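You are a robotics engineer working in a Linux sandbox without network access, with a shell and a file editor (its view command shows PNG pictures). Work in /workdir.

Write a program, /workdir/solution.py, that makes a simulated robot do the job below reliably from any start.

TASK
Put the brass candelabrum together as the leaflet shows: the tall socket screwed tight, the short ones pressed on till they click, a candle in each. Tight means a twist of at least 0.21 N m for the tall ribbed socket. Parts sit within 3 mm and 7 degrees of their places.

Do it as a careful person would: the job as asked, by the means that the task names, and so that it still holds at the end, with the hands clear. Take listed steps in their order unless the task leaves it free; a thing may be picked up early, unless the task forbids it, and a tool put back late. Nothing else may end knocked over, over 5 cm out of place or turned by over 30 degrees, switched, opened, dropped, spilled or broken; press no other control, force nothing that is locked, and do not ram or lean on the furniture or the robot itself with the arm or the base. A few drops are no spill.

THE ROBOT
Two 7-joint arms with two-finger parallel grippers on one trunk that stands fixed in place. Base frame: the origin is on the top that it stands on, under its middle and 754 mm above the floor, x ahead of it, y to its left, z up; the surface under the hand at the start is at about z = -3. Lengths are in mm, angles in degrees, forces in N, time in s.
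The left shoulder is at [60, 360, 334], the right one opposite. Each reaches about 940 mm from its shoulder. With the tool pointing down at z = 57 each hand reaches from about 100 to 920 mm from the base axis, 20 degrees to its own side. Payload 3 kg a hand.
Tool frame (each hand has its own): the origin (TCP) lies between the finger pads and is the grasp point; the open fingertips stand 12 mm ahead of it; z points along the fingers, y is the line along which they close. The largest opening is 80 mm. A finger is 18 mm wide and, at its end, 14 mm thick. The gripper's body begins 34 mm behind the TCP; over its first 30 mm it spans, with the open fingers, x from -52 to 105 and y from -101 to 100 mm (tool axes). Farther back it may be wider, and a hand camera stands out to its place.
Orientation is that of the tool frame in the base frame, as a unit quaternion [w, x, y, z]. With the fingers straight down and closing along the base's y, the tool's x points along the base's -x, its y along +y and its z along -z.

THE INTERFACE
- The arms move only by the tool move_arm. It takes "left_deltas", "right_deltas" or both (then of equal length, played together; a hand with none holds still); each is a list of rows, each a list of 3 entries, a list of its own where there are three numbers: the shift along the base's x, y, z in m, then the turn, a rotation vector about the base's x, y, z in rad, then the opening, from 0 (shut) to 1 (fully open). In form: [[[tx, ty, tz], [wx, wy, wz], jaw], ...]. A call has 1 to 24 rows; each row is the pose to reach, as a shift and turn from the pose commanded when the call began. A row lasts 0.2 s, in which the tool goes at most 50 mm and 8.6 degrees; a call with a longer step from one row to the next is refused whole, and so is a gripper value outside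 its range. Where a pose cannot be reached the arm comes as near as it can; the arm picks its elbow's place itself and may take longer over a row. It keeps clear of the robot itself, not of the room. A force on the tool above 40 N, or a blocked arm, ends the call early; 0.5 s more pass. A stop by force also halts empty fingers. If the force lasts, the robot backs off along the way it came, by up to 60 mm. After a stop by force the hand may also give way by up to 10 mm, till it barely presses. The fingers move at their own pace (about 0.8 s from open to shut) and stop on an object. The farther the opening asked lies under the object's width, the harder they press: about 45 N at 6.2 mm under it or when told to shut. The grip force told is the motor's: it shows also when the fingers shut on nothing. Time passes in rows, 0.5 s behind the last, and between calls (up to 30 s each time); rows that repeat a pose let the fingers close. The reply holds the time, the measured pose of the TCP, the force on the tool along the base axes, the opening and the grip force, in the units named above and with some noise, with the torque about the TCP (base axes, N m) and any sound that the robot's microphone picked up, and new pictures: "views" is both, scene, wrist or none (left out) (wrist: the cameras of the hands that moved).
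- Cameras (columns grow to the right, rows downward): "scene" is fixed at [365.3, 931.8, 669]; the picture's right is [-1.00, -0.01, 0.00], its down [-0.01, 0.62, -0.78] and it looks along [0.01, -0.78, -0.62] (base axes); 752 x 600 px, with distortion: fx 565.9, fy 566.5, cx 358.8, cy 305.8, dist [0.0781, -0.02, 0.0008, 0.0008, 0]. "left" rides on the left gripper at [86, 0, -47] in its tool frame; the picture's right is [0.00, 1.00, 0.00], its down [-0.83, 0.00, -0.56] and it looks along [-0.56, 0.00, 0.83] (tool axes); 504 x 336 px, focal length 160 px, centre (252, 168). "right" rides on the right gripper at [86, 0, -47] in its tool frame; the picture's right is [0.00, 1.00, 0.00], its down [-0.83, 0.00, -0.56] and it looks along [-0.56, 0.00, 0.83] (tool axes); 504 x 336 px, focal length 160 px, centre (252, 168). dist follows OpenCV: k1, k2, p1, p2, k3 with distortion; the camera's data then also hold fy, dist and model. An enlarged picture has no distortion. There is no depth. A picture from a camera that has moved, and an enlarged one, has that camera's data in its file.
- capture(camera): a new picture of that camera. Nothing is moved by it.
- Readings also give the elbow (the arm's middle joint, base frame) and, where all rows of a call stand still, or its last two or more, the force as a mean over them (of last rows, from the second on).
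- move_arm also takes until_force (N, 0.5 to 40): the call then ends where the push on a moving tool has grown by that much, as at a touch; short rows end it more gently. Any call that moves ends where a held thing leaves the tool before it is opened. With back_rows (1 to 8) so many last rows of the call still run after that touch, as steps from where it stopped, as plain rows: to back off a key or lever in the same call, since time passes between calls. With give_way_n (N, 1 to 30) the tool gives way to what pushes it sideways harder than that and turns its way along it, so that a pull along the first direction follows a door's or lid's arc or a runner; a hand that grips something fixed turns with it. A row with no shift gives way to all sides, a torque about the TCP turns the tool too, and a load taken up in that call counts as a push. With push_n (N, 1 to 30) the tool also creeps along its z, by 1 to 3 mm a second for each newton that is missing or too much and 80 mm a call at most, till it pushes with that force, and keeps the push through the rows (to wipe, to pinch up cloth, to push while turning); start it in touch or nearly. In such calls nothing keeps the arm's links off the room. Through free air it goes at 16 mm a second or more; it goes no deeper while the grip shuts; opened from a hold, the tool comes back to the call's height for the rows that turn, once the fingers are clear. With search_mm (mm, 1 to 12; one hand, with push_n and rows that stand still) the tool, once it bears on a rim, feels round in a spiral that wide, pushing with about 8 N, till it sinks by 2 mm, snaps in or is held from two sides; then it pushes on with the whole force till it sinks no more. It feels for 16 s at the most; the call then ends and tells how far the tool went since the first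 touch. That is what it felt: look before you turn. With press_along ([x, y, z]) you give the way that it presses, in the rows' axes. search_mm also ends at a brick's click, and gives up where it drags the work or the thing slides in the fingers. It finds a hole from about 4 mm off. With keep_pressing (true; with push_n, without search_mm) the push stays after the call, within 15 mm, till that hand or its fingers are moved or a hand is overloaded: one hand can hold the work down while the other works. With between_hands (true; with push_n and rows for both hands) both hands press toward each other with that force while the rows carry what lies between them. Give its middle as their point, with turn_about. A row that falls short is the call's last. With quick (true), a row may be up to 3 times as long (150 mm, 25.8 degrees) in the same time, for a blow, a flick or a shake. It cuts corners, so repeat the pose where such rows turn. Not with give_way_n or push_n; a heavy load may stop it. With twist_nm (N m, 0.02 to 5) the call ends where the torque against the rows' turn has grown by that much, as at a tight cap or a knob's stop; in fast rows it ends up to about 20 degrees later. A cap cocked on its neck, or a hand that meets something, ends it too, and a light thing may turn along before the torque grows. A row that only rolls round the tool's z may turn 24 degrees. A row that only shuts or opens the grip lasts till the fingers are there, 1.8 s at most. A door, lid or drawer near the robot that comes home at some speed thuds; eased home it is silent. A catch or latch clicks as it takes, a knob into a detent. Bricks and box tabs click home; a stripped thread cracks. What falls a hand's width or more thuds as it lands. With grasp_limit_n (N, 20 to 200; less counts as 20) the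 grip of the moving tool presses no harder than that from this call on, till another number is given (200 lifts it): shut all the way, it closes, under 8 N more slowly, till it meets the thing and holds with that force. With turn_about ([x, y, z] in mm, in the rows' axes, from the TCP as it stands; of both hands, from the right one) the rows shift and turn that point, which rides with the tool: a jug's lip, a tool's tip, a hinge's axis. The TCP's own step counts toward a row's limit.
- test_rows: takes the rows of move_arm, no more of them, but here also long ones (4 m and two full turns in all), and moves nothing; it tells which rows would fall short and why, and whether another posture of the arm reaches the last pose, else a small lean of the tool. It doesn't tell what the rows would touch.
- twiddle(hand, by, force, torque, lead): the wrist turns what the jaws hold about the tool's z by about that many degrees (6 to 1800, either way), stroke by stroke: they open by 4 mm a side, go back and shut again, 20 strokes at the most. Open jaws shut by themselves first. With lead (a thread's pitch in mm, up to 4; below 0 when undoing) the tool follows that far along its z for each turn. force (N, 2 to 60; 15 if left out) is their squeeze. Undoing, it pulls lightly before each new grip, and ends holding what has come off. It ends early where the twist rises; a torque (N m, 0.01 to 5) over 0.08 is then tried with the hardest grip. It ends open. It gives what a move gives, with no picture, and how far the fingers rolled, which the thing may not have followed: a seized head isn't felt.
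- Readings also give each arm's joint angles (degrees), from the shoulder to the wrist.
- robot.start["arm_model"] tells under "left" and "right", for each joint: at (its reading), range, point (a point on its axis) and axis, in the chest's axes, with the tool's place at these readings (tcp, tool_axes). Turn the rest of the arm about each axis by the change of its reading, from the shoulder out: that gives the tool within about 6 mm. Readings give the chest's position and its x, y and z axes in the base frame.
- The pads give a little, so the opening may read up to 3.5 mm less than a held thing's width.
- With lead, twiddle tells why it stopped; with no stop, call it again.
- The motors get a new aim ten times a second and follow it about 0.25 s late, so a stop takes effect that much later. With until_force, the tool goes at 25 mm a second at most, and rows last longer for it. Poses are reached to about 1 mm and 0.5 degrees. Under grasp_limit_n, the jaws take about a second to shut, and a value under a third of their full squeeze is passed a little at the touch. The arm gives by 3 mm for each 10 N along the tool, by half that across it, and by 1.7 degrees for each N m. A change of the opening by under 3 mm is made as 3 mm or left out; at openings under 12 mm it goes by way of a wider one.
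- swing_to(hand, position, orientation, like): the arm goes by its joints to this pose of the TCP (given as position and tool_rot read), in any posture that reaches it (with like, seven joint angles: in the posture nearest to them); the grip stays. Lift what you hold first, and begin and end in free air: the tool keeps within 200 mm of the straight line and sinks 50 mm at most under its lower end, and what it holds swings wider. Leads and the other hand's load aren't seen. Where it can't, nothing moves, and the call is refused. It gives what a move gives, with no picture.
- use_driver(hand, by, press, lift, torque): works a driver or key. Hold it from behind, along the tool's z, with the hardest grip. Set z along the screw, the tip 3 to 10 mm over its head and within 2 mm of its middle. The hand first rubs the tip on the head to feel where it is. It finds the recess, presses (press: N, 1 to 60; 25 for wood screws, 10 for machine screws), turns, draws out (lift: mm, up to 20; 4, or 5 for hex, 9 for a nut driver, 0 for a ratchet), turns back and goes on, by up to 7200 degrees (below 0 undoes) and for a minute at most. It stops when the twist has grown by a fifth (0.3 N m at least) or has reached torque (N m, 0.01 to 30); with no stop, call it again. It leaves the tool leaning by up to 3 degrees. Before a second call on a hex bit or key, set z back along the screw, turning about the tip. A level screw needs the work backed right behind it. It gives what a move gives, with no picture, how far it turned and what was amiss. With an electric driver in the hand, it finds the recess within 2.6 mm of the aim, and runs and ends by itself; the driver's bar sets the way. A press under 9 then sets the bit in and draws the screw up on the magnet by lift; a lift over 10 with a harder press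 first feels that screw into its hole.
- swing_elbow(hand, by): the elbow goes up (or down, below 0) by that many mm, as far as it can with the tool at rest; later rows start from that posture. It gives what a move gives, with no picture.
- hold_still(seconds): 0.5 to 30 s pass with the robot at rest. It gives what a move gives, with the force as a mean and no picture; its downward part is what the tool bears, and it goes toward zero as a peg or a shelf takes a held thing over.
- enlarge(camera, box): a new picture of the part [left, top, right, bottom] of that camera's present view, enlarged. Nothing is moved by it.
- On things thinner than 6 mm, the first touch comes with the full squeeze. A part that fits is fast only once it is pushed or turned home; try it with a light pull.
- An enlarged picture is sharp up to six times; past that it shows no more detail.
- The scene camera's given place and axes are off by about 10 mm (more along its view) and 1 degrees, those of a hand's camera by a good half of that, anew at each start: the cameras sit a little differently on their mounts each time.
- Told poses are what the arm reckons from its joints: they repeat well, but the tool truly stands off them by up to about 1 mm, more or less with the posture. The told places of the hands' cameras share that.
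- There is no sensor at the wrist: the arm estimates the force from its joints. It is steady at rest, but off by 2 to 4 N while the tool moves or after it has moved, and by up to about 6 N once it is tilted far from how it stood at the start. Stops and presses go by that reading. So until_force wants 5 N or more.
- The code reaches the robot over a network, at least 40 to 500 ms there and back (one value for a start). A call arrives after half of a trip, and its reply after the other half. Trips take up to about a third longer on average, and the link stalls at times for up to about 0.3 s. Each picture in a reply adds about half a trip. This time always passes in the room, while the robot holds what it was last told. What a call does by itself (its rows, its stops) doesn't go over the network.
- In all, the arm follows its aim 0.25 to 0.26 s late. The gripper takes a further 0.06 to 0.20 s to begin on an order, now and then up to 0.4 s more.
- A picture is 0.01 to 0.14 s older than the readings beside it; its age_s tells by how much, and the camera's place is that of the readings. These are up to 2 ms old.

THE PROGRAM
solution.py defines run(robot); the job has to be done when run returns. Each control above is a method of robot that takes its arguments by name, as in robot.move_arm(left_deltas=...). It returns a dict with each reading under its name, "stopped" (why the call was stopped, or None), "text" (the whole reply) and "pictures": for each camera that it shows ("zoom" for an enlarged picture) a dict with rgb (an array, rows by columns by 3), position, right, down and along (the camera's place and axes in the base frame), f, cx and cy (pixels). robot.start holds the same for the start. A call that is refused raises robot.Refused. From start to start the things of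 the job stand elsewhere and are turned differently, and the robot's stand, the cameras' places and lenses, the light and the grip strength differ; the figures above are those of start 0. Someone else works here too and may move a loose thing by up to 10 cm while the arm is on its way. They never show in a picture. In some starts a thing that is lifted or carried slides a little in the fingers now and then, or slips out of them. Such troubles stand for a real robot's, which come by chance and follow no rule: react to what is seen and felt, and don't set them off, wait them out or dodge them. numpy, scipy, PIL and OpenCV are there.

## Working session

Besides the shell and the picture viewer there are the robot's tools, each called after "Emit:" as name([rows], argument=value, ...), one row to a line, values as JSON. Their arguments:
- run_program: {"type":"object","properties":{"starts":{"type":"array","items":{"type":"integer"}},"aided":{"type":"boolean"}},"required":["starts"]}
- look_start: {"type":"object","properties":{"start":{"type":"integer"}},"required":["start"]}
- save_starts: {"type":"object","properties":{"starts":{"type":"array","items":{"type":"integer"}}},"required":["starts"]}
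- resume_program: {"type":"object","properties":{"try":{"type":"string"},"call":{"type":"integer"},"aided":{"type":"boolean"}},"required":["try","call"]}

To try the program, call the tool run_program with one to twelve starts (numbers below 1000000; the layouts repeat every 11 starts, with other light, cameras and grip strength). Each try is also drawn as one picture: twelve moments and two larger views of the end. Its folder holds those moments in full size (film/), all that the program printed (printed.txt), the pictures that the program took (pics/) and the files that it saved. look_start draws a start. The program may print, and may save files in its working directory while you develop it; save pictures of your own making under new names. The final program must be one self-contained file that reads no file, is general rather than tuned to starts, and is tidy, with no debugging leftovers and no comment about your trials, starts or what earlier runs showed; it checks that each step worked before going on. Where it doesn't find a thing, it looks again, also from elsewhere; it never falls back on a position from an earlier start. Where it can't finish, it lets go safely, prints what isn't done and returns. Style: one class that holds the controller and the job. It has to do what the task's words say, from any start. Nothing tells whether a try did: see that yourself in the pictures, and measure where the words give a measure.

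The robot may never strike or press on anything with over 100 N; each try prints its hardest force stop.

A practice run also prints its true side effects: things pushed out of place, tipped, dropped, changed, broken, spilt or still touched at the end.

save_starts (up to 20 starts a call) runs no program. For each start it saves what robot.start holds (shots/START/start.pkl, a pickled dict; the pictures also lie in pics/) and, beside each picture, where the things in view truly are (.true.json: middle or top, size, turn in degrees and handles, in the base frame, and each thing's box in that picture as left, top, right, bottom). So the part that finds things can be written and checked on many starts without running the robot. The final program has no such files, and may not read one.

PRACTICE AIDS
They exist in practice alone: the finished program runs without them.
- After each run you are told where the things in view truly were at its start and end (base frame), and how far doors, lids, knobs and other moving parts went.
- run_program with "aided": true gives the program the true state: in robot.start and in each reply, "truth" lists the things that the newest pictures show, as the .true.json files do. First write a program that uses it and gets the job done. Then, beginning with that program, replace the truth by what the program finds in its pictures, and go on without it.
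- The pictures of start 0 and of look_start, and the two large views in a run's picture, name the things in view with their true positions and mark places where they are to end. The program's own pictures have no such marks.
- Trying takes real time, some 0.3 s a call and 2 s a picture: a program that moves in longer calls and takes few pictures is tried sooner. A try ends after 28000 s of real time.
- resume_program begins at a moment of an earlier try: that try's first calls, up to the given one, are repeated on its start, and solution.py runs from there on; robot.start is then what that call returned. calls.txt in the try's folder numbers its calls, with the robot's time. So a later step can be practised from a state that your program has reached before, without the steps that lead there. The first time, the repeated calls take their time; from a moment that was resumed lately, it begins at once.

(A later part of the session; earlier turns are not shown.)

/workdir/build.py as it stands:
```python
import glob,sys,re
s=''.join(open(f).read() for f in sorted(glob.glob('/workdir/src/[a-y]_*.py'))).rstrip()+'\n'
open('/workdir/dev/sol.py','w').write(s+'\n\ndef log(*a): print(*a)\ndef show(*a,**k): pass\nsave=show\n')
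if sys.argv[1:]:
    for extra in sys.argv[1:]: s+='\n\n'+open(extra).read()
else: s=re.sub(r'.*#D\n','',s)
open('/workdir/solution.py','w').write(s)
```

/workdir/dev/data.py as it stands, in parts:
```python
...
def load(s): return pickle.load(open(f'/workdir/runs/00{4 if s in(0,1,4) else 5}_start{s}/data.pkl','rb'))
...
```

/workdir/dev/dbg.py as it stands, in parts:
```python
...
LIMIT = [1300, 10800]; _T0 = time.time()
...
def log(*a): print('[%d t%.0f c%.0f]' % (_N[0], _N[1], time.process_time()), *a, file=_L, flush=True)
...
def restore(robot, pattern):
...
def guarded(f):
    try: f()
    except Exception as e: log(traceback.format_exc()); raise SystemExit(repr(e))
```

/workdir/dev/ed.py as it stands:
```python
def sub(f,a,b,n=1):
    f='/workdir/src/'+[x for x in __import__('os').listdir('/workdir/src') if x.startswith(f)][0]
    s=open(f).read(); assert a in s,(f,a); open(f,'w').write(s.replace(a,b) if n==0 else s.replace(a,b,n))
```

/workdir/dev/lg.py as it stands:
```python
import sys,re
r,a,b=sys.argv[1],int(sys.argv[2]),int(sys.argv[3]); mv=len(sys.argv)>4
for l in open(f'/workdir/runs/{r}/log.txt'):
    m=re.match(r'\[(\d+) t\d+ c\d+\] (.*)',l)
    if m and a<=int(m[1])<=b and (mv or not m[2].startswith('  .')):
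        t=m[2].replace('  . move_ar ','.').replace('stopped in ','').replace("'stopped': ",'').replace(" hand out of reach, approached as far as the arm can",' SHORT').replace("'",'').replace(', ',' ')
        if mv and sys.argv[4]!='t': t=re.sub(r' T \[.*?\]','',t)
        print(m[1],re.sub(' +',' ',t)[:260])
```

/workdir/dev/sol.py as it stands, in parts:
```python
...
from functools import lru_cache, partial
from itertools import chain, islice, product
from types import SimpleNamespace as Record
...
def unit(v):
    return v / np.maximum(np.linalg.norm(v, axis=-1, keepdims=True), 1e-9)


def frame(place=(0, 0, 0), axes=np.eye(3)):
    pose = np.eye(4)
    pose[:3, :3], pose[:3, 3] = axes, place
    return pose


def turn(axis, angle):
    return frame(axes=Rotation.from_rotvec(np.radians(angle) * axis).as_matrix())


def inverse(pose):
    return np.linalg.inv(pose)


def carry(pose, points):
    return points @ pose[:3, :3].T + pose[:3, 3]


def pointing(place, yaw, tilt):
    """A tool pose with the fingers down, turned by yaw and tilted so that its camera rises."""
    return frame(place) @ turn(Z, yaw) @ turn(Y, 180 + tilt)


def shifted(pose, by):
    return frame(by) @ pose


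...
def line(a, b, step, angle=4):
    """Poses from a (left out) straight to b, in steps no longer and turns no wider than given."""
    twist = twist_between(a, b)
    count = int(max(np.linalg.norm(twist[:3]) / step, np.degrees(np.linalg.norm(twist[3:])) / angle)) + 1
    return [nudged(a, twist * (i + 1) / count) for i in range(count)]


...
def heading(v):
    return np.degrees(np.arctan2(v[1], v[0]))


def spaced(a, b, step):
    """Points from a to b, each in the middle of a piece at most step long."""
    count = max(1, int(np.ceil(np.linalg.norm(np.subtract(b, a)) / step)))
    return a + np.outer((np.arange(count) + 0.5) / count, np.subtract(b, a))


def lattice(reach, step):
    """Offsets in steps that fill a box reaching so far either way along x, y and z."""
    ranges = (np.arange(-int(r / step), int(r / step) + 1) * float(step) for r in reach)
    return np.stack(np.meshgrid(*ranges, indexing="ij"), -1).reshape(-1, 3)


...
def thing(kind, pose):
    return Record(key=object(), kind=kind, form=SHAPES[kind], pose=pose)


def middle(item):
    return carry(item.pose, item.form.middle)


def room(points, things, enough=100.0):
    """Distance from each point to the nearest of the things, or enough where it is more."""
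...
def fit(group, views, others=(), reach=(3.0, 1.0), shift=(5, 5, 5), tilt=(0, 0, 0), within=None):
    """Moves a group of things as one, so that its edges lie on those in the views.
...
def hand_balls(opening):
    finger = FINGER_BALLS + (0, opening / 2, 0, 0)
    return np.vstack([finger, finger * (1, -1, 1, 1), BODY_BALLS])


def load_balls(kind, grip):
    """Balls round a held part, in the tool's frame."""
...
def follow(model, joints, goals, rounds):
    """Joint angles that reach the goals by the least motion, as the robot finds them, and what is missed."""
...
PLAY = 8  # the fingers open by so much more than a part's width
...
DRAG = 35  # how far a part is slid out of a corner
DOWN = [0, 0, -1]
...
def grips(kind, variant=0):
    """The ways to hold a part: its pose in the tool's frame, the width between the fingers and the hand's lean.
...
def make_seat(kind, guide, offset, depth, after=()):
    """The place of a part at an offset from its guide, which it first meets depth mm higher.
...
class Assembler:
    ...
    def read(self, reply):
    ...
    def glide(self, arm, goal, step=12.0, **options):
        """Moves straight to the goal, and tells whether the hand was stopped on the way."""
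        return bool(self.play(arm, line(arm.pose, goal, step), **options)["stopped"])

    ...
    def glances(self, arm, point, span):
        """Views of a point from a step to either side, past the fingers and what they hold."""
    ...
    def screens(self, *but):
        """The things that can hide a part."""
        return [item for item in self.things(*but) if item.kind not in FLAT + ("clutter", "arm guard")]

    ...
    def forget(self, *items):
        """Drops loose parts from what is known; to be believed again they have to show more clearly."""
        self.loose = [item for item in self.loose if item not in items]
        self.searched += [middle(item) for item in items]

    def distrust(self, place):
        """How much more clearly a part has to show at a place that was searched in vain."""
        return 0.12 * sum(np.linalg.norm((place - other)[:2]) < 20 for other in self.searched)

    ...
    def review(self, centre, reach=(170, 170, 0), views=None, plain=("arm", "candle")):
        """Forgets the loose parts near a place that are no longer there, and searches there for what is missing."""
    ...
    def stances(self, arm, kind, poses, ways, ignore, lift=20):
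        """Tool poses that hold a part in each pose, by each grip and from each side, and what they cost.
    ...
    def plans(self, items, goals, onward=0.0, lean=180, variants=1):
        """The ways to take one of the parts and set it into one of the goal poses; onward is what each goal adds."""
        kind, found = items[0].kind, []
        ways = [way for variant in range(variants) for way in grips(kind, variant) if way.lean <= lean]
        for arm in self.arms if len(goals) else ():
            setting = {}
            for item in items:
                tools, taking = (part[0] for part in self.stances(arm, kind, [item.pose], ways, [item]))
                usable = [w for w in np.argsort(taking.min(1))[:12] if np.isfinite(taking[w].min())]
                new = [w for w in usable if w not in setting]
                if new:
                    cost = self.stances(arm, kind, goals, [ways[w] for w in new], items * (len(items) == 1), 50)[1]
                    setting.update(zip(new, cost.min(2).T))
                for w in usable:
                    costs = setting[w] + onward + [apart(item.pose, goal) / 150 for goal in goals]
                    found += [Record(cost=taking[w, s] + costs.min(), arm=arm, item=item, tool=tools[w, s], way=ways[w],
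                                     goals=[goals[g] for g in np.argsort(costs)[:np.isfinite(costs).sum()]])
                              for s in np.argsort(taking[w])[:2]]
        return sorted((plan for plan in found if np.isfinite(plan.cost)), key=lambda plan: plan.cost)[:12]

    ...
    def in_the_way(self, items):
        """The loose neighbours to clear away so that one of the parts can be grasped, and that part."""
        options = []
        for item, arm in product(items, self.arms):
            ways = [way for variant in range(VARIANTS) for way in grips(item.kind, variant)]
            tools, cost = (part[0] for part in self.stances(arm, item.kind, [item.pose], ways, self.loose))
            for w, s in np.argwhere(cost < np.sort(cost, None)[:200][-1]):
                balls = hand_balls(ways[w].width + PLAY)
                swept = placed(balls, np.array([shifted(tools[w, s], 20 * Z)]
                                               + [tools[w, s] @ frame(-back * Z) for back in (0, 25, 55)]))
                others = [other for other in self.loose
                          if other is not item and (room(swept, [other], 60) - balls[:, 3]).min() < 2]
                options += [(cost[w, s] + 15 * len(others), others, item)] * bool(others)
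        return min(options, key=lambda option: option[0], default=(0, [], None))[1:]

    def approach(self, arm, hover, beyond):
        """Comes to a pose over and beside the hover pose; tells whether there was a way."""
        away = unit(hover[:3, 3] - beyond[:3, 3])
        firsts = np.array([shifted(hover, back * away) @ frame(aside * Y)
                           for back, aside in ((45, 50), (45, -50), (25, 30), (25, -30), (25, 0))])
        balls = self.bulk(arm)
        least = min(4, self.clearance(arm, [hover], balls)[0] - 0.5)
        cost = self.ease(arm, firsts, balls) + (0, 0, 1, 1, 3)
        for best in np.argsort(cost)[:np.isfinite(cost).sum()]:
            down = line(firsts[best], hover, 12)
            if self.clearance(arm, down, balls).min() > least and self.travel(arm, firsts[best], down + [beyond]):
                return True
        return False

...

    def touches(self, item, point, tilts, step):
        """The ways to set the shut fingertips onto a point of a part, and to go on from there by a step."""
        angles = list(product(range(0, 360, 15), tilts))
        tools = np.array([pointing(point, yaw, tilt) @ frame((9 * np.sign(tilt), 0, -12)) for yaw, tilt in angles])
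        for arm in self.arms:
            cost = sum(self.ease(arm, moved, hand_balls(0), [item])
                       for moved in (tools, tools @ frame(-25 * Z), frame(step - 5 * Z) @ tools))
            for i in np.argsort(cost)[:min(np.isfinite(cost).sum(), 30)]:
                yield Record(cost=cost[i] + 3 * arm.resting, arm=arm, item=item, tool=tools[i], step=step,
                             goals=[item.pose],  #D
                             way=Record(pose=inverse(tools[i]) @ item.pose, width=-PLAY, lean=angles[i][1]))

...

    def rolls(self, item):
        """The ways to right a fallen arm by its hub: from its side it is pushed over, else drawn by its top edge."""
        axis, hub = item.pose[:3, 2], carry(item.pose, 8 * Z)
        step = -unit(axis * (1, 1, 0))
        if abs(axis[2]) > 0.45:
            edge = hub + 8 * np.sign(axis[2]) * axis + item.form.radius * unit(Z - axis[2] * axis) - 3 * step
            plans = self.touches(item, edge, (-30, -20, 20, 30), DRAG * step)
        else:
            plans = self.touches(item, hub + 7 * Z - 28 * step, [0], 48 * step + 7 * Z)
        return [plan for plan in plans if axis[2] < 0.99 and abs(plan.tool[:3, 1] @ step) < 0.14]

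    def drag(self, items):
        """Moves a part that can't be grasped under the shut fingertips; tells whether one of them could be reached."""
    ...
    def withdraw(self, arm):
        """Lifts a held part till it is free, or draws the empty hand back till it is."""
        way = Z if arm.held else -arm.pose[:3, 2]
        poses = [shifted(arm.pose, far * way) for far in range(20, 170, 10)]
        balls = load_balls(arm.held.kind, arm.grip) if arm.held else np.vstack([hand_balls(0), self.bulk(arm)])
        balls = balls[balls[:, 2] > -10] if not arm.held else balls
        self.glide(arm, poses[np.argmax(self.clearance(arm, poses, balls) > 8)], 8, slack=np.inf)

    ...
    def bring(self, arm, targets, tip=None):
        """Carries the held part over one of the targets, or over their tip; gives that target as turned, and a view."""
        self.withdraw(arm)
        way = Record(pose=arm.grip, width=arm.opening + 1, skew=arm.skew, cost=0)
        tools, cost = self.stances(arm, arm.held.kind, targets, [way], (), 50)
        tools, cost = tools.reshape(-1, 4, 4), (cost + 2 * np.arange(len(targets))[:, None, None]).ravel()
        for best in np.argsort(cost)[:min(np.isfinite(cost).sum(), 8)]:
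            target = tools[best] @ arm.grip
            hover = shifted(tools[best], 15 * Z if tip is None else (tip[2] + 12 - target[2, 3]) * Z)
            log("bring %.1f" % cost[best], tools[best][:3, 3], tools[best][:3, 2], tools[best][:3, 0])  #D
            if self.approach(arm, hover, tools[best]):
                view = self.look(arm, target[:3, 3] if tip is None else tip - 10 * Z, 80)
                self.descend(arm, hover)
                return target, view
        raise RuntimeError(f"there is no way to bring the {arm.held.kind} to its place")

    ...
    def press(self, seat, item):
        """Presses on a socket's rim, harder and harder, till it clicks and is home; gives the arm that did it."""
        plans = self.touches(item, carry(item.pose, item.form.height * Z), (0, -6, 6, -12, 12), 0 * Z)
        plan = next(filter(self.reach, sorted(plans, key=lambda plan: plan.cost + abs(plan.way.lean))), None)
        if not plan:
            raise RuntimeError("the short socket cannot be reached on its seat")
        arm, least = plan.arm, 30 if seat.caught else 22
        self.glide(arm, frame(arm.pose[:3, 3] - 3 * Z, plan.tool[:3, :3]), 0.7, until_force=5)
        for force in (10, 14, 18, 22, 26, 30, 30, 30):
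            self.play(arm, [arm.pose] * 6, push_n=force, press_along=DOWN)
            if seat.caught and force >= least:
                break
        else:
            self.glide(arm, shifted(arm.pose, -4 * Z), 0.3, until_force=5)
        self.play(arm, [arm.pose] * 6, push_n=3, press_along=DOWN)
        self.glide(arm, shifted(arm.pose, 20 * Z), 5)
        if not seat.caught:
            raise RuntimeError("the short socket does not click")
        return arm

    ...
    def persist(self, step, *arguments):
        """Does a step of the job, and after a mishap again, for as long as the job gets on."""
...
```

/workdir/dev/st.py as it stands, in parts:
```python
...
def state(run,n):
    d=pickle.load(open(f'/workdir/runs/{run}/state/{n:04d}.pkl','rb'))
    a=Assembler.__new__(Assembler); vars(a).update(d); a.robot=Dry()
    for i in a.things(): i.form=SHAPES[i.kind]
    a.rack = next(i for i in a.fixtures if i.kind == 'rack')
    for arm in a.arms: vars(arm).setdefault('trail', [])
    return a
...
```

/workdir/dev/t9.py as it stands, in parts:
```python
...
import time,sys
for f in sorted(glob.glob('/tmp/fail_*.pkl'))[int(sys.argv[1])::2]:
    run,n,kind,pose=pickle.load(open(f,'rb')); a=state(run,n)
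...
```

```bash
cd /workdir/dev && python3 - <<'E'
import re
p='/workdir/src/j_hands.py'; s=open(p).read()
a=s.index('    def touches('); b=s.index('    def rolls(')
s=s[:a]+'''    def touches(self, item, points, tilts, steps, onward=(0,), cants=(0,)):
        """The ways to set the shut fingertips onto one of a part's points, and to go on by one of the steps.

        The hand may tilt, and cant to the side, by the given angles; onward is what each step adds to the cost.
        """
        options = list(product(points, range(0, 360, 15), tilts, cants))
        tools = np.array([pointing(point, yaw, tilt) @ turn(X, cant) @ frame(np.sign((tilt, -cant, -1)) * (9, 14, 12))
                          for point, yaw, tilt, cant in options])
        for arm in self.arms:
            ease = partial(self.ease, arm, balls=hand_balls(0), ignore=[item])
            cost = ease(tools) + 3 * arm.resting
            some = cheapest(cost, 400)
            cost[some] += ease(tools[some] @ frame(-25 * Z)) + ease(tools[some] @ frame(-50 * Z)) / 10
            for step, more in zip(steps, onward):
                total = cost[some] + ease(frame(step - 5 * Z) @ tools[some]) + more
                for i in cheapest(total, 30):
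                    tool, tilt = tools[some[i]], options[some[i]][2]
                    yield Record(cost=total[i], arm=arm, item=item, tool=tool, step=step,
                                 goals=[item.pose],  #D
                                 way=Record(pose=inverse(tool) @ item.pose, width=-PLAY, lean=tilt))

    def slides(self, item):
        """The ways to slide a low part toward where it can be grasped."""
        axis = item.pose[:3, 2]
        lying = abs(axis[2]) < 0.4
        length, height = item.form.half[[2, 1] if lying else [1, 2]]
        if height > 21 or not lying and abs(axis[2]) < 0.9:
            return []
        yaws = (0, -20, 20, 160, 180, 200) if lying else range(0, 360, 30)  # sideways it would roll
        balls, things = load_balls(item.kind, item.pose), self.screens(item) + self.trays
        least = min(room(balls[:, :3], things).min(), item.form.half.min()) - 2
        steps, onward = [], []
        for step in (DRAG * turn(Z, heading(axis) + yaw)[:3, 0] for yaw in yaws):
            free = list(takewhile(lambda n: room(balls[:, :3] + n * step, things).min() > least, (0.5, 1, 2, 3, 4)))
            if free:
                poses = [shifted(item.pose, n * step) for n in free]
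                cost = np.min([self.stances(arm, item.kind, poses, grips(item.kind), [item])[1].min((1, 2))
                               for arm in self.arms], 0)
                hope = min(np.min(cost + 15 * np.array(free)), 150 - room(middle(item) + step + 25 * Z, things))
                steps += [n * step for n in free[:2]]
                onward += [hope + 15, hope][:len(free)]
        if lying:
            tops = [middle(item) + share * length * axis + height * Z for share in (0.2, -0.6, 0.6)]
        else:
            tops = carry(item.pose, (length - 7) * unit(lattice((1, 1, 0), 1)) + 2 * height * (axis[2] > 0) * Z)
        return self.touches(item, tops + 2 * Z, range(-38, 66, 6), steps, onward, (0, -15, 15, -30, 30))

'''+s[b:]
open(p,'w').write(s)
from ed import sub
sub('j_', "self.touches(item, edge, (-30, -20, 20, 30), DRAG * step)", "self.touches(item, [edge], (-30, -20, 20, 30), [DRAG * step])")
sub('j_', "self.touches(item, hub + 7 * Z - 28 * step, [0], 48 * step + 7 * Z)", "self.touches(item, [hub + 7 * Z - 28 * step], [0], [48 * step + 7 * Z])")
sub('k_', "self.touches(item, carry(item.pose, item.form.height * Z), (0, -6, 6, -12, 12), 0 * Z)", "self.touches(item, [carry(item.pose, item.form.height * Z)], (0, -6, 6, -12, 12), [0 * Z])")
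sub('a_', "from itertools import chain, islice, product", "from itertools import chain, islice, product, takewhile")
sub('a_', "def spaced(", '''def cheapest(costs, count=None):
    """The indices of the finite costs, the lowest first, and no more of them than count."""
    return np.argsort(costs)[:np.isfinite(costs).sum()][:count]


def spaced(''')
sub('j_', "usable = [w for w in np.argsort(taking.min(1))[:12] if np.isfinite(taking[w].min())]", "usable = cheapest(taking.min(1), 12)")
sub('j_', """goals=[goals[g] for g in np.argsort(costs)[:np.isfinite(costs).sum()]])
                              for s in np.argsort(taking[w])[:2]]""", """goals=[goals[g] for g in cheapest(costs)]) for s in cheapest(taking[w], 2)]""")
sub('j_', "for w, s in np.argwhere(cost < np.sort(cost, None)[:200][-1]):", "for w, s in zip(*np.unravel_index(cheapest(cost.ravel(), 200), cost.shape)):")
sub('j_', "for best in np.argsort(cost)[:np.isfinite(cost).sum()]:", "for best in cheapest(cost):")
sub('j_', "for best in np.argsort(cost)[:min(np.isfinite(cost).sum(), 8)]:", "for best in cheapest(cost, 8):")
E
cd .. && python3 build.py dev/dbg.py && cd dev && cat > t10.py <<'E'
from st import *
import time,sys
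class Fake(Assembler):
    def play(s,arm,poses,*a,**k):
        j=arm.joints[None]
        for p in poses: j=follow(arm.model,j,p,3)[0]
        arm.pose,arm.joints=poses[-1],j[0]; arm.opening=arm.jaw; return dict(stopped=None)
    def raise_elbow(s,arm): pass
    def unwind(s,arm): pass
    def confirm(s,arm,item): return None
    def refit(s,*a): return 1
import sol; sol.log=lambda *a:None
def graspable(a,item):
    for V in (1,25):
        ways=[w for v in range(V) for w in grips(item.kind,v)]
        for arm in a.arms:
            if np.isfinite(a.stances(arm,item.kind,[item.pose],ways,[item])[1]).any(): return V
for f in sorted(glob.glob('/tmp/fail_*.pkl'))[int(sys.argv[1])::2]:
    if sys.argv[2:] and f[10:-4] not in sys.argv[2:]: continue
    run,n,kind,pose=pickle.load(open(f,'rb')); a=state(run,n); a.__class__=Fake
    item=[i for i in a.loose if i.kind==kind][0]; item.pose=pose; acts=[]; t=time.time(); p=middle(item)
    for k in range(7):
        g=graspable(a,item)
        if g: acts.append('g%d'%g); break
        S=sorted(a.slides(item),key=lambda p:p.cost)
        P=next(filter(a.reach,S[:40]),None)
        if not P: acts.append('none%d'%len(S)); break
        acts.append('%d:%s'%([x is P for x in S].index(True),P.step[:2].round())); item.pose=shifted(item.pose,P.step); a.withdraw(P.arm)
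    print(f[10:-4],run[4:],n,kind,round(pose[2,2]),p.round()[:2],(p-a.foot.pose[:3,3]).round()[:2],*acts,round(time.time()-t),flush=True)
E
(OPENBLAS_NUM_THREADS=1 timeout 560 python3 t10.py 0 > /tmp/m1.txt 2>&1 &); OPENBLAS_NUM_THREADS=1 timeout 550 python3 t10.py 1 > /tmp/m2.txt 2>&1; sleep 15; cat /tmp/m[12].txt
```

```text
1_125 start56 924 pan -1 [136. 159.] [-81.  57.] none0 21
1_149 start74 591 short socket -1 [117.  15.] [-147.  -94.] 0:[33. 12.] g25 20
1_17 start70 489 pan -1 [116.  89.] [-123.  -17.] none4 26
1_185 start76 1099 candle 0 [69. 40.] [-193.  -79.] 0:[ 34. -10.] 0:[-20.  29.] 2:[-17.   5.] 0:[-34.  10.] 0:[-34.  10.] 0:[-28.  21.] g1 35
1_228 start69 279 pan -1 [333.  17.] [ 36. -98.] 0:[ 30. -18.] g1 18
1_269 start69 552 short socket -1 [210.  81.] [-87. -34.] 0:[ 17. -31.] 0:[ 31. -17.] g1 38
1_331 start73 417 pan 1 [83. 71.] [-166.  -68.] 0:[ 30. -18.] g25 30
1_369 start66 967 candle 0 [ 451. -143.] [  74. -247.] 0:[ 8. 34.] 0:[ 8. 34.] g25 11
1_470 start70 263 pan 1 [234.   1.] [  -5. -104.] 0:[-35.   0.] g1 18
1_481 start70 617 short socket 0 [97. 69.] [-141.  -36.] none0 7
1_51 start76 494 pan 1 [106. 269.] [-155.  150.] none1 19
1_6 start70 682 short socket 0 [176. 207.] [-63. 102.] 0:[17.  1.] 0:[-17.  -1.] 0:[17.  1.] 0:[-17.  -1.] 0:[17.  1.] 0:[-17.  -1.] 0:[17.  1.] 57
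2_13 start73 1211 short socket -1 [151. 217.] [-96.  81.] none0 17
2_140 start69 1031 candle 0 [137. 262.] [-160.  147.] none0 3
2_193 start61 424 pan -1 [115. 120.] [-115.    1.] 1:[-17.  -3.] g1 25
2_234 start56 891 pan 1 [172.   9.] [-46. -94.] 0:[-30.  17.] 0:[-21. -28.] g1 48
2_248 start70 526 pan -1 [176. 191.] [-62.  86.] 0:[-10. -14.] none0 33
2_280 start56 1724 candle 0 [124.  13.] [-94. -89.] 0:[-14.  32.] 0:[  2. -35.] 0:[-2. 35.] 0:[  2. -35.] 0:[-2. 35.] 0:[  2. -35.] 0:[-2. 35.] 47
2_347 start75 807 pan 1 [446.  56.] [ 67. -96.] 0:[ 18. -30.] g1 21
2_357 start56 1759 candle 0 [106. 136.] [-112.   34.] none20 13
2_458 start73 1012 short socket 0 [250.  41.] [  3. -95.] 0:[-32. -13.] g1 11
2_488 start74 1814 candle 0 [188. 193.] [-75.  84.] 0:[-32.  13.] none0 10
1_133 start66 1070 candle 0 [451.  21.] [ 74. -83.] 0:[13. 32.] 0:[13. 32.] 0:[13. 32.] g1 24
1_165 start76 1132 candle 0 [230. 206.] [-31.  87.] 0:[27. 23.] 0:[-33. -12.] 0:[33. 12.] 0:[-33. -12.] 0:[33. 12.] 0:[-33. -12.] 0:[33. 12.] 44
1_175 start57 1104 short socket 0 [315. -65.] [ 90. -58.] 0:[-24. -25.] g1 13
1_200 start74 461 pan 1 [79. 22.] [-184.  -87.] none0 29
1_261 start57 555 pan 1 [-62. -53.] [-287.  -46.] none41 54
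1_312 start61 635 short socket 0 [178. 215.] [-52.  97.] 0:[17. -4.] 0:[-17.   4.] 0:[17. -4.] 0:[-17.   4.] 0:[17. -4.] 0:[-17.   4.] 0:[17. -4.] 57
1_351 start56 1221 short socket -1 [110.  80.] [-108.  -22.] none0 20
1_403 start66 442 pan -1 [ 723. -218.] [ 346. -323.] none0 19
1_474 start59 1408 candle 0 [129. -61.] [-110.  -66.] 0:[ -2. -35.] g25 9
1_496 start76 457 pan -1 [165. 179.] [-97.  60.] none17 27
1_516 start70 526 pan -1 [189. 235.] [-49. 130.] 0:[ 20. -29.] 0:[-13.  32.] 0:[  4. -35.] 0:[10. 34.] 0:[ -4. -35.] 0:[ 4. 35.] 0:[ -1. -35.] 109
1_76 start71 787 short socket 0 [464.  23.] [ 98. -55.] none0 8
2_133 start76 582 short socket 0 [350.  57.] [ 89. -62.] 0:[24. 26.] g1 15
2_16 start76 1132 candle 0 [125. 284.] [-136.  165.] none0 4
2_213 start71 408 pan 1 [446.  14.] [ 80. -64.] none0 24
2_238 start61 871 candle 0 [131. 214.] [-99.  95.] none0 4
2_271 start69 517 pan 1 [83. 63.] [-214.  -51.] 2:[-30.  17.] g1 37
Traceback (most recent call last):
  File "/workdir/dev/t10.py", line 26, in <module>
    P=next(filter(a.reach,S[:40]),None)
  File "/workdir/dev/sol.py", line 1287, in reach
    if not self.approach(arm, plan.tool @ back, plan.tool):
           ~~~~~~~~~~~~~^^^^^^^^^^^^^^^^^^^^^^^^^^^^^^^^^^
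  File "/workdir/dev/sol.py", line 1259, in approach
    if self.clearance(arm, down, balls).min() > least and self.travel(arm, firsts[best], down + [beyond]):
                                                          ~~~~~~~~~~~^^^^^^^^^^^^^^^^^^^^^^^^^^^^^^^^^^^^
  File "/workdir/dev/sol.py", line 836, in travel
    self.rest(other)
    ~~~~~~~~~^^^^^^^
  File "/workdir/dev/sol.py", line 899, in rest
    raise RuntimeError(f"the {arm.name} arm finds no way out")
RuntimeError: the right arm finds no way out
```

```bash
cd /workdir/dev && python3 - <<'E'
from ed import sub
sub('j_', """                steps += [n * step for n in free[:2]]
                onward += [hope + 15, hope][:len(free)]
""", """                steps += [n * step for n in free[:2]]
                onward += [hope - 30 * n + 500 * self.distrust(middle(item) + (n + 0.2) * step) for n in free[:2]]
""")
sub('j_', """            self.withdraw(arm)
            self.loose.remove(item)
            self.review(middle(item))""", """            self.withdraw(arm)
            self.forget(item)
            self.review(middle(item))""")
E
cd .. && python3 build.py dev/dbg.py && cd dev && sed -i 's/item.pose=shifted(item.pose,P.step); a.withdraw/a.searched.append(middle(item)); item.pose=shifted(item.pose,P.step); a.withdraw/' t10.py
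(OPENBLAS_NUM_THREADS=1 timeout 560 python3 t10.py 0 1_6 2_280 1_185 > /tmp/m1.txt 2>&1 &); OPENBLAS_NUM_THREADS=1 timeout 550 python3 t10.py 1 1_165 1_312 1_516 2_352 2_362 2_471 2_498 2_79 > /tmp/m2.txt 2>&1; sleep 5; cat /tmp/m[12].txt
```

```text
1_185 start76 1099 candle 0 [69. 40.] [-193.  -79.] 0:[ 34. -10.] 0:[-20.  29.] 2:[-17.   5.] 0:[-34.  10.] 0:[-34.  10.] 0:[-28.  21.] g1 38
1_6 start70 682 short socket 0 [176. 207.] [-63. 102.] 0:[17.  1.] 0:[-17.  -1.] 0:[-17.  -1.] 0:[-17.   5.] none4 42
2_280 start56 1724 candle 0 [124.  13.] [-94. -89.] 0:[-14.  32.] 0:[-10. -33.] 0:[  2. -35.] 0:[-10. -33.] g25 29
1_165 start76 1132 candle 0 [230. 206.] [-31.  87.] 0:[27. 23.] 0:[-33. -12.] 0:[-33. -12.] 0:[17. 31.] 0:[-33. -12.] 7:[ 9. 15.] 0:[-13. -11.] 48
1_312 start61 635 short socket 0 [178. 215.] [-52.  97.] 0:[17. -4.] 0:[17. -4.] 0:[-21.  28.] 0:[34. -8.] g1 35
1_516 start70 526 pan -1 [189. 235.] [-49. 130.] 0:[ 20. -29.] 0:[ 5. 35.] 0:[34. -8.] 0:[35. -1.] g1 67
2_352 start57 1312 candle 0 [100. -63.] [-126.  -55.] 1:[-0. 17.] 0:[-11. -33.] 0:[ -6. -17.] 0:[-11. -33.] 0:[-11. -33.] 0:[-11. -33.] g1 41
2_362 start76 1132 candle 0 [145. 116.] [-116.   -3.] 0:[-23.  26.] 1:[-23.  26.] 0:[  1. -35.] g1 22
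2_471 start73 1400 candle 0 [329. 200.] [82. 65.] 0:[ 21. -28.] 0:[ 21. -28.] 0:[ 21. -28.] g1 27
2_498 start76 802 short socket 0 [332.  46.] [ 71. -73.] 0:[  9. -15.] 0:[  7. -34.] g1 21
2_79 start61 945 candle 0 [ 85. 128.] [-145.   10.] 30:[-34.   7.] 18:[-22.  27.] none361 70
```

```bash
cd /workdir/dev && python3 - <<'E'
from ed import sub
sub('j_', "plan = next(filter(self.reach, sorted(plans, key=lambda plan: plan.cost)), None)\n        if plan:\n            arm, item = plan.arm, plan.item\n            rows", "plan = next(filter(self.reach, sorted(plans, key=lambda plan: plan.cost)[:60]), None)\n        if plan:\n            arm, item = plan.arm, plan.item\n            log(\"drag\", middle(item), plan.step)  #D\n            rows")
E
cat > t_x.py <<'E'
def run(robot):
    LIMIT[:] = time.process_time() + 700, time.time() - _T0 + 2000
    a = restore(robot, '061_start68/state/0778')
    def go():
        branches = [i for i in a.built if i.kind == 'arm']
        seat = make_seat("pan", branches[1], frame((100, 0, 16)), 13.5)
        a.review(np.array((350., -53, 0)))
        a.persist(a.fill, [seat])
        touches = a.touches
        for cants, tilts in (((-30, 30), (40, 46)), ((-15, 15), (-20, -26)), ((-30, 30), (4,))):
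            a.touches = lambda item, points, t, steps, onward, c: touches(item, points, tilts, steps, onward, cants)
            item = [i for i in a.loose if i.kind == 'short socket'][0]
            print(a.drag([item]))
    guarded(go)
E
cd .. && python3 build.py dev/dbg.py dev/t_x.py
```

```text
(no output)
```

Emit:
resume_program(try="061_start68", call=778, aided=true)

```text
start 68: the program ran to its end; ended at 1676 s after 284 calls; force stops 0; side effects: none; picture: runs/065_start68/film.png
truly, at the start (base frame, mm): candelabrum foot middle [234.0, 92.0, 81.0], turned 156.0 degrees; tall column middle [320.0, 476.0, 38.0], turned -95.0 degrees; brass ball middle [226.0, 554.0, 11.0], turned 176.0 degrees; curved arm middle [446.0, 365.0, 18.0], turned -95.0 degrees; curved arm middle [384.0, 370.0, 18.0], turned -95.0 degrees; drip pan middle [213.0, 322.0, 8.0], turned -122.0 degrees; short candle middle [401.0, -99.0, 53.0], turned -95.0 degrees; drip pan middle [312.0, 326.0, 8.0], turned -95.0 degrees; short candle middle [397.0, -151.0, 53.0], turned -95.0 degrees; drip pan middle [240.0, 463.0, 8.0], turned 169.0 degrees; short candle middle [392.0, -203.0, 53.0], turned -95.0 degrees; drip pan middle [286.0, 237.0, 5.0], turned -147.0 degrees; short candle middle [388.0, -254.0, 53.0], turned -95.0 degrees; drip pan middle [201.0, -150.0, 8.0], turned 73.0 degrees; short candle middle [383.0, -306.0, 53.0], turned -95.0 degrees; tall ribbed socket middle [337.0, -113.0, 20.0], turned -173.0 degrees
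truly, at the end (base frame, mm): candelabrum foot middle [274.0, 53.0, 81.0], turned 157.0 degrees; tall column middle [274.0, 53.0, 58.0], turned 103.0 degrees; brass ball middle [274.0, 53.0, 140.0], turned -168.0 degrees; curved arm middle [274.0, 53.0, 124.0], turned 68.0 degrees; curved arm middle [274.0, 54.0, 108.0], turned -23.0 degrees; drip pan middle [367.0, 14.0, 114.0], turned -40.0 degrees; short candle middle [439.0, 259.0, 53.0], turned -30.0 degrees; short candle middle [397.0, -151.0, 53.0], turned -95.0 degrees; drip pan middle [237.0, -39.0, 130.0], turned 69.0 degrees; short candle middle [392.0, -203.0, 53.0], turned -95.0 degrees; drip pan middle [274.0, 53.0, 159.0], turned -137.0 degrees; short candle middle [388.0, -254.0, 53.0], turned -95.0 degrees; drip pan middle [311.0, 146.0, 130.0], turned 62.0 degrees; short candle middle [383.0, -306.0, 53.0], turned -95.0 degrees; tall ribbed socket middle [274.0, 53.0, 186.0], turned -50.0 degrees; short socket middle [253.0, -162.0, 18.0], turned -41.0 degrees
True
True
True
```

```bash
cd /workdir; python3 dev/lg.py 065_start68 0 2000 | grep -v "^[0-9]* rack\|off \[\|end \[\|aim\|grip \[" | awk '!/identify/ || / 0\.[6-9][0-9] \[/' | cut -c1-175
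```

```text
0 {OPENBLAS_NUM_THREADS: 1 OMP_NUM_THREADS: 1}
0 restored /workdir/runs/061_start68/state/0778.pkl
804 identify [356. -47. 1.82] pan 0.73 [350.76 -53.14 3.96] [-0.03 -0.3 -0.95] False
804 ===== pan
804 plan candle right 8.8 [ 400.42 -101.33 85.39] z [-0.03 -0.09 -1. ] x [-0.34 -0.94 0.1 ] lean 0 to [437.06 259.03 2.83] [0. 0. 1.]
811 refit [-1.08 -0.73 0.78 0.05 0.05 -0. ]
815 bring 0.9 [438.95 256.91 85.68] [ 0.07 -0.06 -1. ] [ 0.71 -0.7 0.1 ]
822 down [ 0.48 0.15 0.65 -0.02 0.45 0.03]
824 plan pan right 33.8 [351.16 -51.33 16.84] z [-0.02 0.41 -0.91] x [-0.03 -0.91 -0.41] lean 135 to [427.59 425.04 24.91] [0.71 0.71 0. ]
831 refit [-1.41 0.03 -0.05 -1.45 -0.12 0.22]
835 bring 4.9 [421.56 419.05 27.55] [ 0.61 0.45 -0.65] [0.37 0.56 0.74]
839 bring 12.2 [ 229.27 -302.3 28.62] [-0.45 0.61 -0.65] [-0.56 0.37 0.74]
846 down [-0.1 -0.25 -3.15 -0.26 -0.05 -0.03]
848 plan pan right 36.8 [ 216.65 -289.64 28.11] z [-0.5 0.5 -0.71] x [-0.5 0.5 0.71] lean 135 to [427.59 425.04 24.91] [0.71 0.71 0. ]
853 refit [-0.2 -0.27 -0.99 0.06 0.06 0. ]
857 TROUBLE the pan slipped out of the hand
857 ===== trouble
894 doubt [ 234.1 -311.7 11.82] 0.84
894 identify [ 234.1 -311.7 11.82] pan 0.72 [ 243.76 -309.98 7.64] [-0. 0. 1.] False
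894 accepted
894 ===== pan
894 plan pan left 12.6 [ 244.98 -309.65 19.65] z [-0.41 -0.11 -0.91] x [-0.88 -0.23 0.42] lean 25 to [311.05 145.42 125.38] [0. 0. 1.]
903 refit [ 0.91 1.04 -1.33 -0. 0.04 -0. ]
907 bring 2.7 [312.02 146. 141.77] [-0.39 -0.17 -0.91] [-0.83 -0.36 0.42]
931 check pan 0.80 [ 0.04 0.27 -1.44 -0.23 -0.91 -0. ]
931 plan short socket left -16.1 [ 191.72 -220.72 54.33] z [-0.67 -0.34 -0.66] x [-0.74 0.2 0.64] lean 40 to [ 220.2 -205.91 18.2 ] [-0.97 -0.24 0. ]
936 refit [ 0.41 -0.1 -1.17 0.01 -0.04 0.17]
938 drag [ 201.21 -210.84 17.05] [-34.81 3.61 0. ]
969 identify [ 198.21 -210.84 11.82] short socket 0.62 [ 199.6 -210.5 18.14] [-0.97 -0.25 0. ] False
978 doubt [ 198.21 -210.84 11.82] 0.80
978 identify [ 198.21 -210.84 11.82] short socket 0.78 [ 199.34 -211.11 19.01] [-0.97 -0.24 0. ] False
978 accepted
978 plan short socket left -12.6 [ 244.83 -222.84 52.68] z [-0.16 -0.39 -0.91] x [-0.24 0.91 -0.34] lean -20 to [ 252.62 -185.03 18.29] [ 0.04 -1. 0. ]
988 refit [ 0.69 -0.5 -0.95 -0.01 -0. 0.2 ]
990 drag [ 254.15 -205.49 17.34] [-10.49 -33.39 0. ]
1020 identify [ 245.15 -202.49 11.82] short socket 0.68 [ 245.93 -204.24 17.71] [ 0.2 -0.98 0. ] False
1029 doubt [ 245.15 -202.49 11.82] 0.85
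1029 identify [ 245.15 -202.49 11.82] short socket 0.78 [ 246.17 -204.11 18.05] [ 0.19 -0.98 -0. ] False
1029 accepted
1029 plan short socket right -13.6 [ 292.85 -147.5 52.4 ] z [-0.31 -0.4 -0.86] x [ 0.71 -0.71 0.07] lean 4 to [ 297.03 -131.73 17.43] [-0.67 -0.74 -0. ]
1034 refit [-0.55 0.44 0.48 -0.04 0.04 0.09]
1036 drag [ 283.1 -146.22 17.91] [-30.87 -16.49 0. ]
1062 identify [ 253.1 -161.22 11.82] short socket 0.68 [ 252.9 -162.67 17.38] [-0.66 -0.75 0. ] False
```

```bash
cd /workdir && for r in "936 941" "988 993" "1034 1039"; do python3 dev/lg.py 065_start68 $r t | cut -c1-230; done; grep -h -B1 -A1 "push_n': 8, 'press_along': \[0, 0, -1\]} " runs/06[1]*/log.txt runs/059*/log.txt | grep -v search | cut -c1-170 | head -24
```

```text
936 refit [ 0.41 -0.1 -1.17 0.01 -0.04 0.17]
937 .l 1 [211.7 -211.1 72.3] F [0.7 -1.6 5.9] T [0.24 -0.47 -0.06] o 0.0 32.4 [ 36 40 31 115 47 42 18] 
938 .l 8 {until_force: 8} [191.7 -220.4 53.1] F [0.7 -1.2 7.6] T [0.45 -0.55 -0.17] o 0.0 32.4 [ 38 43 32 114 48 39 17] 
938 drag [ 201.21 -210.84 17.05] [-34.81 3.61 0. ]
939 .l 23 {push_n: 8 press_along: [0 0 -1]} [157.5 -217.4 43.5] F [0.0 -1.5 3.7] T [0.27 -0.26 -0.12] o 0.0 32.0 [ 39 44 34 117 51 34 15] 
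940 .l 3 [170.2 -210.3 57.1] F [-1.3 -2.5 2.9] T [0.14 -0.38 -0.28] o 0.0 32.3 [ 37 41 34 118 51 36 16] 
988 refit [ 0.69 -0.5 -0.95 -0.01 -0. 0.2 ]
989 .l 1 [249.1 -216.0 70.2] F [-2.1 0.5 1.8] T [-0.09 -0.28 0.06] o 0.0 32.0 [ 41 36 30 125 14 7 -28] 
990 .l 6 {until_force: 8} [244.8 -222.9 51.7] F [-2.1 0.5 2.4] T [0.02 -0.19 -0.01] o 0.0 32.7 [ 42 39 29 124 13 5 -28] 
990 drag [ 254.15 -205.49 17.34] [-10.49 -33.39 0. ]
991 .l 23 {push_n: 8 press_along: [0 0 -1]} [234.7 -255.9 37.6] F [0.0 0.6 2.8] T [0.04 0.06 0.13] o 0.0 33.3 [ 48 43 25 117 12 6 -25] 
992 .l 3 [237.8 -248.9 55.9] F [-0.8 -1.1 0.3] T [-0.01 -0.14 -0.24] o 0.0 32.1 [ 46 40 27 119 13 7 -25] 
1034 refit [-0.55 0.44 0.48 -0.04 0.04 0.09]
1035 .r 1 [298.6 -137.9 69.8] F [-0.7 -2.6 1.4] T [0.14 0.02 0.04] o 0.0 32.9 [ 36 12 8 148 -7 50 -84] 
1036 .r 6 {until_force: 8} [292.2 -147.4 53.3] F [0.3 -1.7 0.0] T [0.22 0.28 0.03] o 0.0 32.2 [ 36 14 8 150 -8 47 -83] 
1036 drag [ 283.1 -146.22 17.91] [-30.87 -16.49 0. ]
1037 .r 23 {push_n: 8 press_along: [0 0 -1]} [261.6 -163.2 49.2] F [2.0 -1.4 6.1] T [0.07 0.35 0.04] o 0.0 32.5 [ 36 12 9 156 -8 44 -82] 
1038 .r 3 [267.7 -156.4 64.1] F [-1.0 -2.7 0.2] T [0.18 0.0 0.05] o 0.0 32.7 [ 36 10 10 154 -7 47 -83] 
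[190 t282 c111]   . move_ar r 6 {'until_force': 8} [175.4, 321.9, 31.0] F [-0.2, 1.5, -0.1] T [0.37, 0.02, 0.05] o 0.0 21.7 [58 54 16 92 62 47 49] 
[191 t287 c111]   . move_ar r 23 {'push_n': 8, 'press_along': [0, 0, -1]} [204.1, 306.4, 28.2] F [-1.4, 2.8, 7.0] T [0.31, 0.39, 0.12] o 0.0 22.0 [55 54 16 93 61 50 47] 
[192 t288 c111]   . move_ar r 3  [220.4, 296.3, 35.3] F [-0.3, 0.7, -1.1] T [0.2, 0.21, -0.11] o 0.0 22.0 [54 52 15 94 60 51 47] 
--
[248 t386 c144]   . move_ar r 6 {'until_force': 8} [134.3, -256.9, 20.2] F [-2.1, -0.8, 0.2] T [-0.26, -0.13, 0.21] o 0.0 21.7 [ 50  21  16 165 -30  52   9] 
[249 t391 c144]   . move_ar r 23 {'push_n': 8, 'press_along': [0, 0, -1]} [151.1, -227.5, 17.0] F [-4.2, -4.6, 7.5] T [-0.28, -0.2, 0.16] o 0.0 21.5 [ 50  23  16 159 -30 
[250 t392 c144]   . move_ar r 3  [151.3, -210.5, 26.6] F [-1.7, -2.5, -2.1] T [-0.31, -0.28, 0.03] o 0.0 21.8 [ 50  22  18 158 -27  58   6] 
--
[248 t370 c148] end [ 1.7   0.35 27.9   0.64 -0.27 -0.51]
[250 t381 c149]   . move_ar r 6  [211.4, 96.8, 206.8] F [-0.1, 2.2, -4.0] T [0.13, -0.03, 0.13] o 31.0 37.9 [ -2 -16  74 151 -63  10 101] 
--
[268 t404 c150] end [-0.68 -0.66 42.43 -0.14 -0.08 -0.07]
[270 t416 c150]   . move_ar r 7  [221.8, 103.5, 211.2] F [0.0, 1.3, -5.8] T [-0.27, 0.18, 0.02] o 31.0 38.0 [  -1   34   70  119   -8   72 -132] 
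--
[287 t434 c151] end [-0.6  -0.57 34.14  0.29  0.13 -0.18]
[288 t441 c151] TROUBLE the arm does not go onto its seat
--
[1314 t2008 c384]   . move_ar r 6 {'until_force': 8} [76.9, -228.1, 37.7] F [2.5, -1.4, -1.5] T [0.14, 0.43, -0.14] o 0.0 29.4 [ -1  32  48 164 -18  56  29] 
[1315 t2013 c384]   . move_ar r 23 {'push_n': 8, 'press_along': [0, 0, -1]} [46.0, -210.8, 35.0] F [0.3, -1.4, 5.7] T [-0.15, 0.36, 0.13] o 0.0 30.0 [  3  36  49 163 -16 
[1316 t2014 c384]   . move_ar r 3  [58.2, -198.6, 43.4] F [-0.5, -1.5, -3.4] T [-0.2, 0.52, -0.04] o 0.0 29.6 [  1  34  52 162 -14  56  32] 
--
[198 t307 c151] end [-0.28 -0.6  20.41  0.1  -0.18 -0.22]
[200 t315 c151]   . move_ar r 3  [295.5, 114.5, 130.9] F [0.0, -0.9, 0.3] T [0.15, 0.22, -0.07] o 40.0 0.0 [ 61  15   4 133 -31  31 100] 
--
```

```bash
cd /workdir/dev && python3 - <<'E'
from ed import sub
sub('j_', """            rows = [arm.pose] * 5 + line(arm.pose, shifted(arm.pose, plan.step), 2)
            self.play(arm, rows, **dict(until_force=12) if plan.step[2] else dict(push_n=8, press_along=DOWN))
""", """            if plan.step[2]:
                self.glide(arm, shifted(arm.pose, plan.step), 2, until_force=12)
            else:
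                push = 8 + max(float(arm.force[2]), -3)
                self.glide(arm, shifted(arm.pose, -12 * Z), 1, until_force=5)
                rows = [arm.pose] * 5 + line(arm.pose, shifted(arm.pose, plan.step), 2)
                self.play(arm, rows, push_n=push, press_along=DOWN)
""")
sub('j_', "cost = ease(tools) + 3 * arm.resting", "cost = ease(tools) + 3 * arm.resting + [abs(cant) / 2 for *_, cant in options]")
sub('j_', "yaws = (0, -20, 20, 160, 180, 200) if lying", "yaws = (0, -13, 13, 167, 180, 193) if lying")
E
cat > t_x.py <<'E'
def run(robot):
    LIMIT[:] = time.process_time() + 500, time.time() - _T0 + 900
    a = restore(robot, '061_start68/state/0778')
    def go():
        touches = a.touches
        def check(item, step):
            g = [thing(item.kind, shifted(item.pose, s * step)) for s in np.linspace(0, 1.2, 9)]
            v = a.glances(plan.arm, middle(item) + step / 2, 120)
            sc = [fit([x], v, (), (4, 2, 1), (3, 3, 1.5), (5, 5, 8)) for x in g]
            b = g[np.argmax(sc)]; print(round(max(sc), 2), step.round(), (middle(b) - middle(item)).round()); a.loose.append(b); a.searched.clear()
        reach = a.reach
        def spy(p):
            nonlocal plan; plan = p
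            return reach(p)
        plan = None; a.reach = spy; a.review = lambda place: check(plan.item, plan.step)
        for cants, tilts in (((-30, 30), (40, 46)), ((-15, 15), (-20, -26)), ((-15, 15), (52, 58)), ((-30, 30), (22, 28)), ((-15, 15), (34, 40))):
            a.touches = lambda item, points, t, steps, onward, c: touches(item, points, tilts, steps, onward, cants)
            item = [i for i in a.loose if i.kind == 'short socket'][0]
            a.drag([item])
    guarded(go)
E
cd .. && python3 build.py dev/dbg.py dev/t_x.py
```

```text
(no output)
```

Emit:
resume_program(try="061_start68", call=778, aided=true)

```text
start 68: the program crashed; ended at 1353 s after 74 calls; force stops 0; side effects: none; picture: runs/066_start68/film.png
truly, at the start (base frame, mm): candelabrum foot middle [234.0, 92.0, 81.0], turned 156.0 degrees; tall column middle [320.0, 476.0, 38.0], turned -95.0 degrees; brass ball middle [226.0, 554.0, 11.0], turned 176.0 degrees; curved arm middle [446.0, 365.0, 18.0], turned -95.0 degrees; curved arm middle [384.0, 370.0, 18.0], turned -95.0 degrees; drip pan middle [213.0, 322.0, 8.0], turned -122.0 degrees; short candle middle [401.0, -99.0, 53.0], turned -95.0 degrees; drip pan middle [312.0, 326.0, 8.0], turned -95.0 degrees; short candle middle [397.0, -151.0, 53.0], turned -95.0 degrees; drip pan middle [240.0, 463.0, 8.0], turned 169.0 degrees; short candle middle [392.0, -203.0, 53.0], turned -95.0 degrees; drip pan middle [286.0, 237.0, 5.0], turned -147.0 degrees; short candle middle [388.0, -254.0, 53.0], turned -95.0 degrees; drip pan middle [201.0, -150.0, 8.0], turned 73.0 degrees; short candle middle [383.0, -306.0, 53.0], turned -95.0 degrees; tall ribbed socket middle [337.0, -113.0, 20.0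], turned -173.0 degrees
truly, at the end (base frame, mm): candelabrum foot middle [274.0, 53.0, 81.0], turned 157.0 degrees; tall column middle [274.0, 53.0, 58.0], turned 103.0 degrees; brass ball middle [274.0, 53.0, 140.0], turned -168.0 degrees; curved arm middle [274.0, 53.0, 124.0], turned 68.0 degrees; curved arm middle [274.0, 54.0, 108.0], turned -23.0 degrees; drip pan middle [367.0, 14.0, 114.0], turned -40.0 degrees; short candle middle [401.0, -99.0, 53.0], turned -95.0 degrees; drip pan middle [183.0, 93.0, 114.0], turned 7.0 degrees; short candle middle [397.0, -151.0, 53.0], turned -95.0 degrees; drip pan middle [237.0, -39.0, 130.0], turned 69.0 degrees; drip pan middle [274.0, 53.0, 159.0], turned -137.0 degrees; drip pan middle [350.0, -53.0, 4.0], turned 178.0 degrees; tall ribbed socket middle [274.0, 53.0, 186.0], turned -50.0 degrees; short socket middle [278.0, -114.0, 18.0], turned 136.0 degrees; short socket middle [319.0, -250.0, 18.0], turned -18.0 degrees; short socket middle [207.0, -185.0, 18.0], turned 91.0 degrees
0.19 [-35.  -1.   0.] [-34.  -0.  -1.]
0.23 [  1. -35.   0.] [  2. -11.   2.]
0.3 [17. 31.  0.] [ 7. 19. -2.]
0.26 [ -3. -35.   0.] [  2. -10.   0.]
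RuntimeError('the short socket is not where it was')
```

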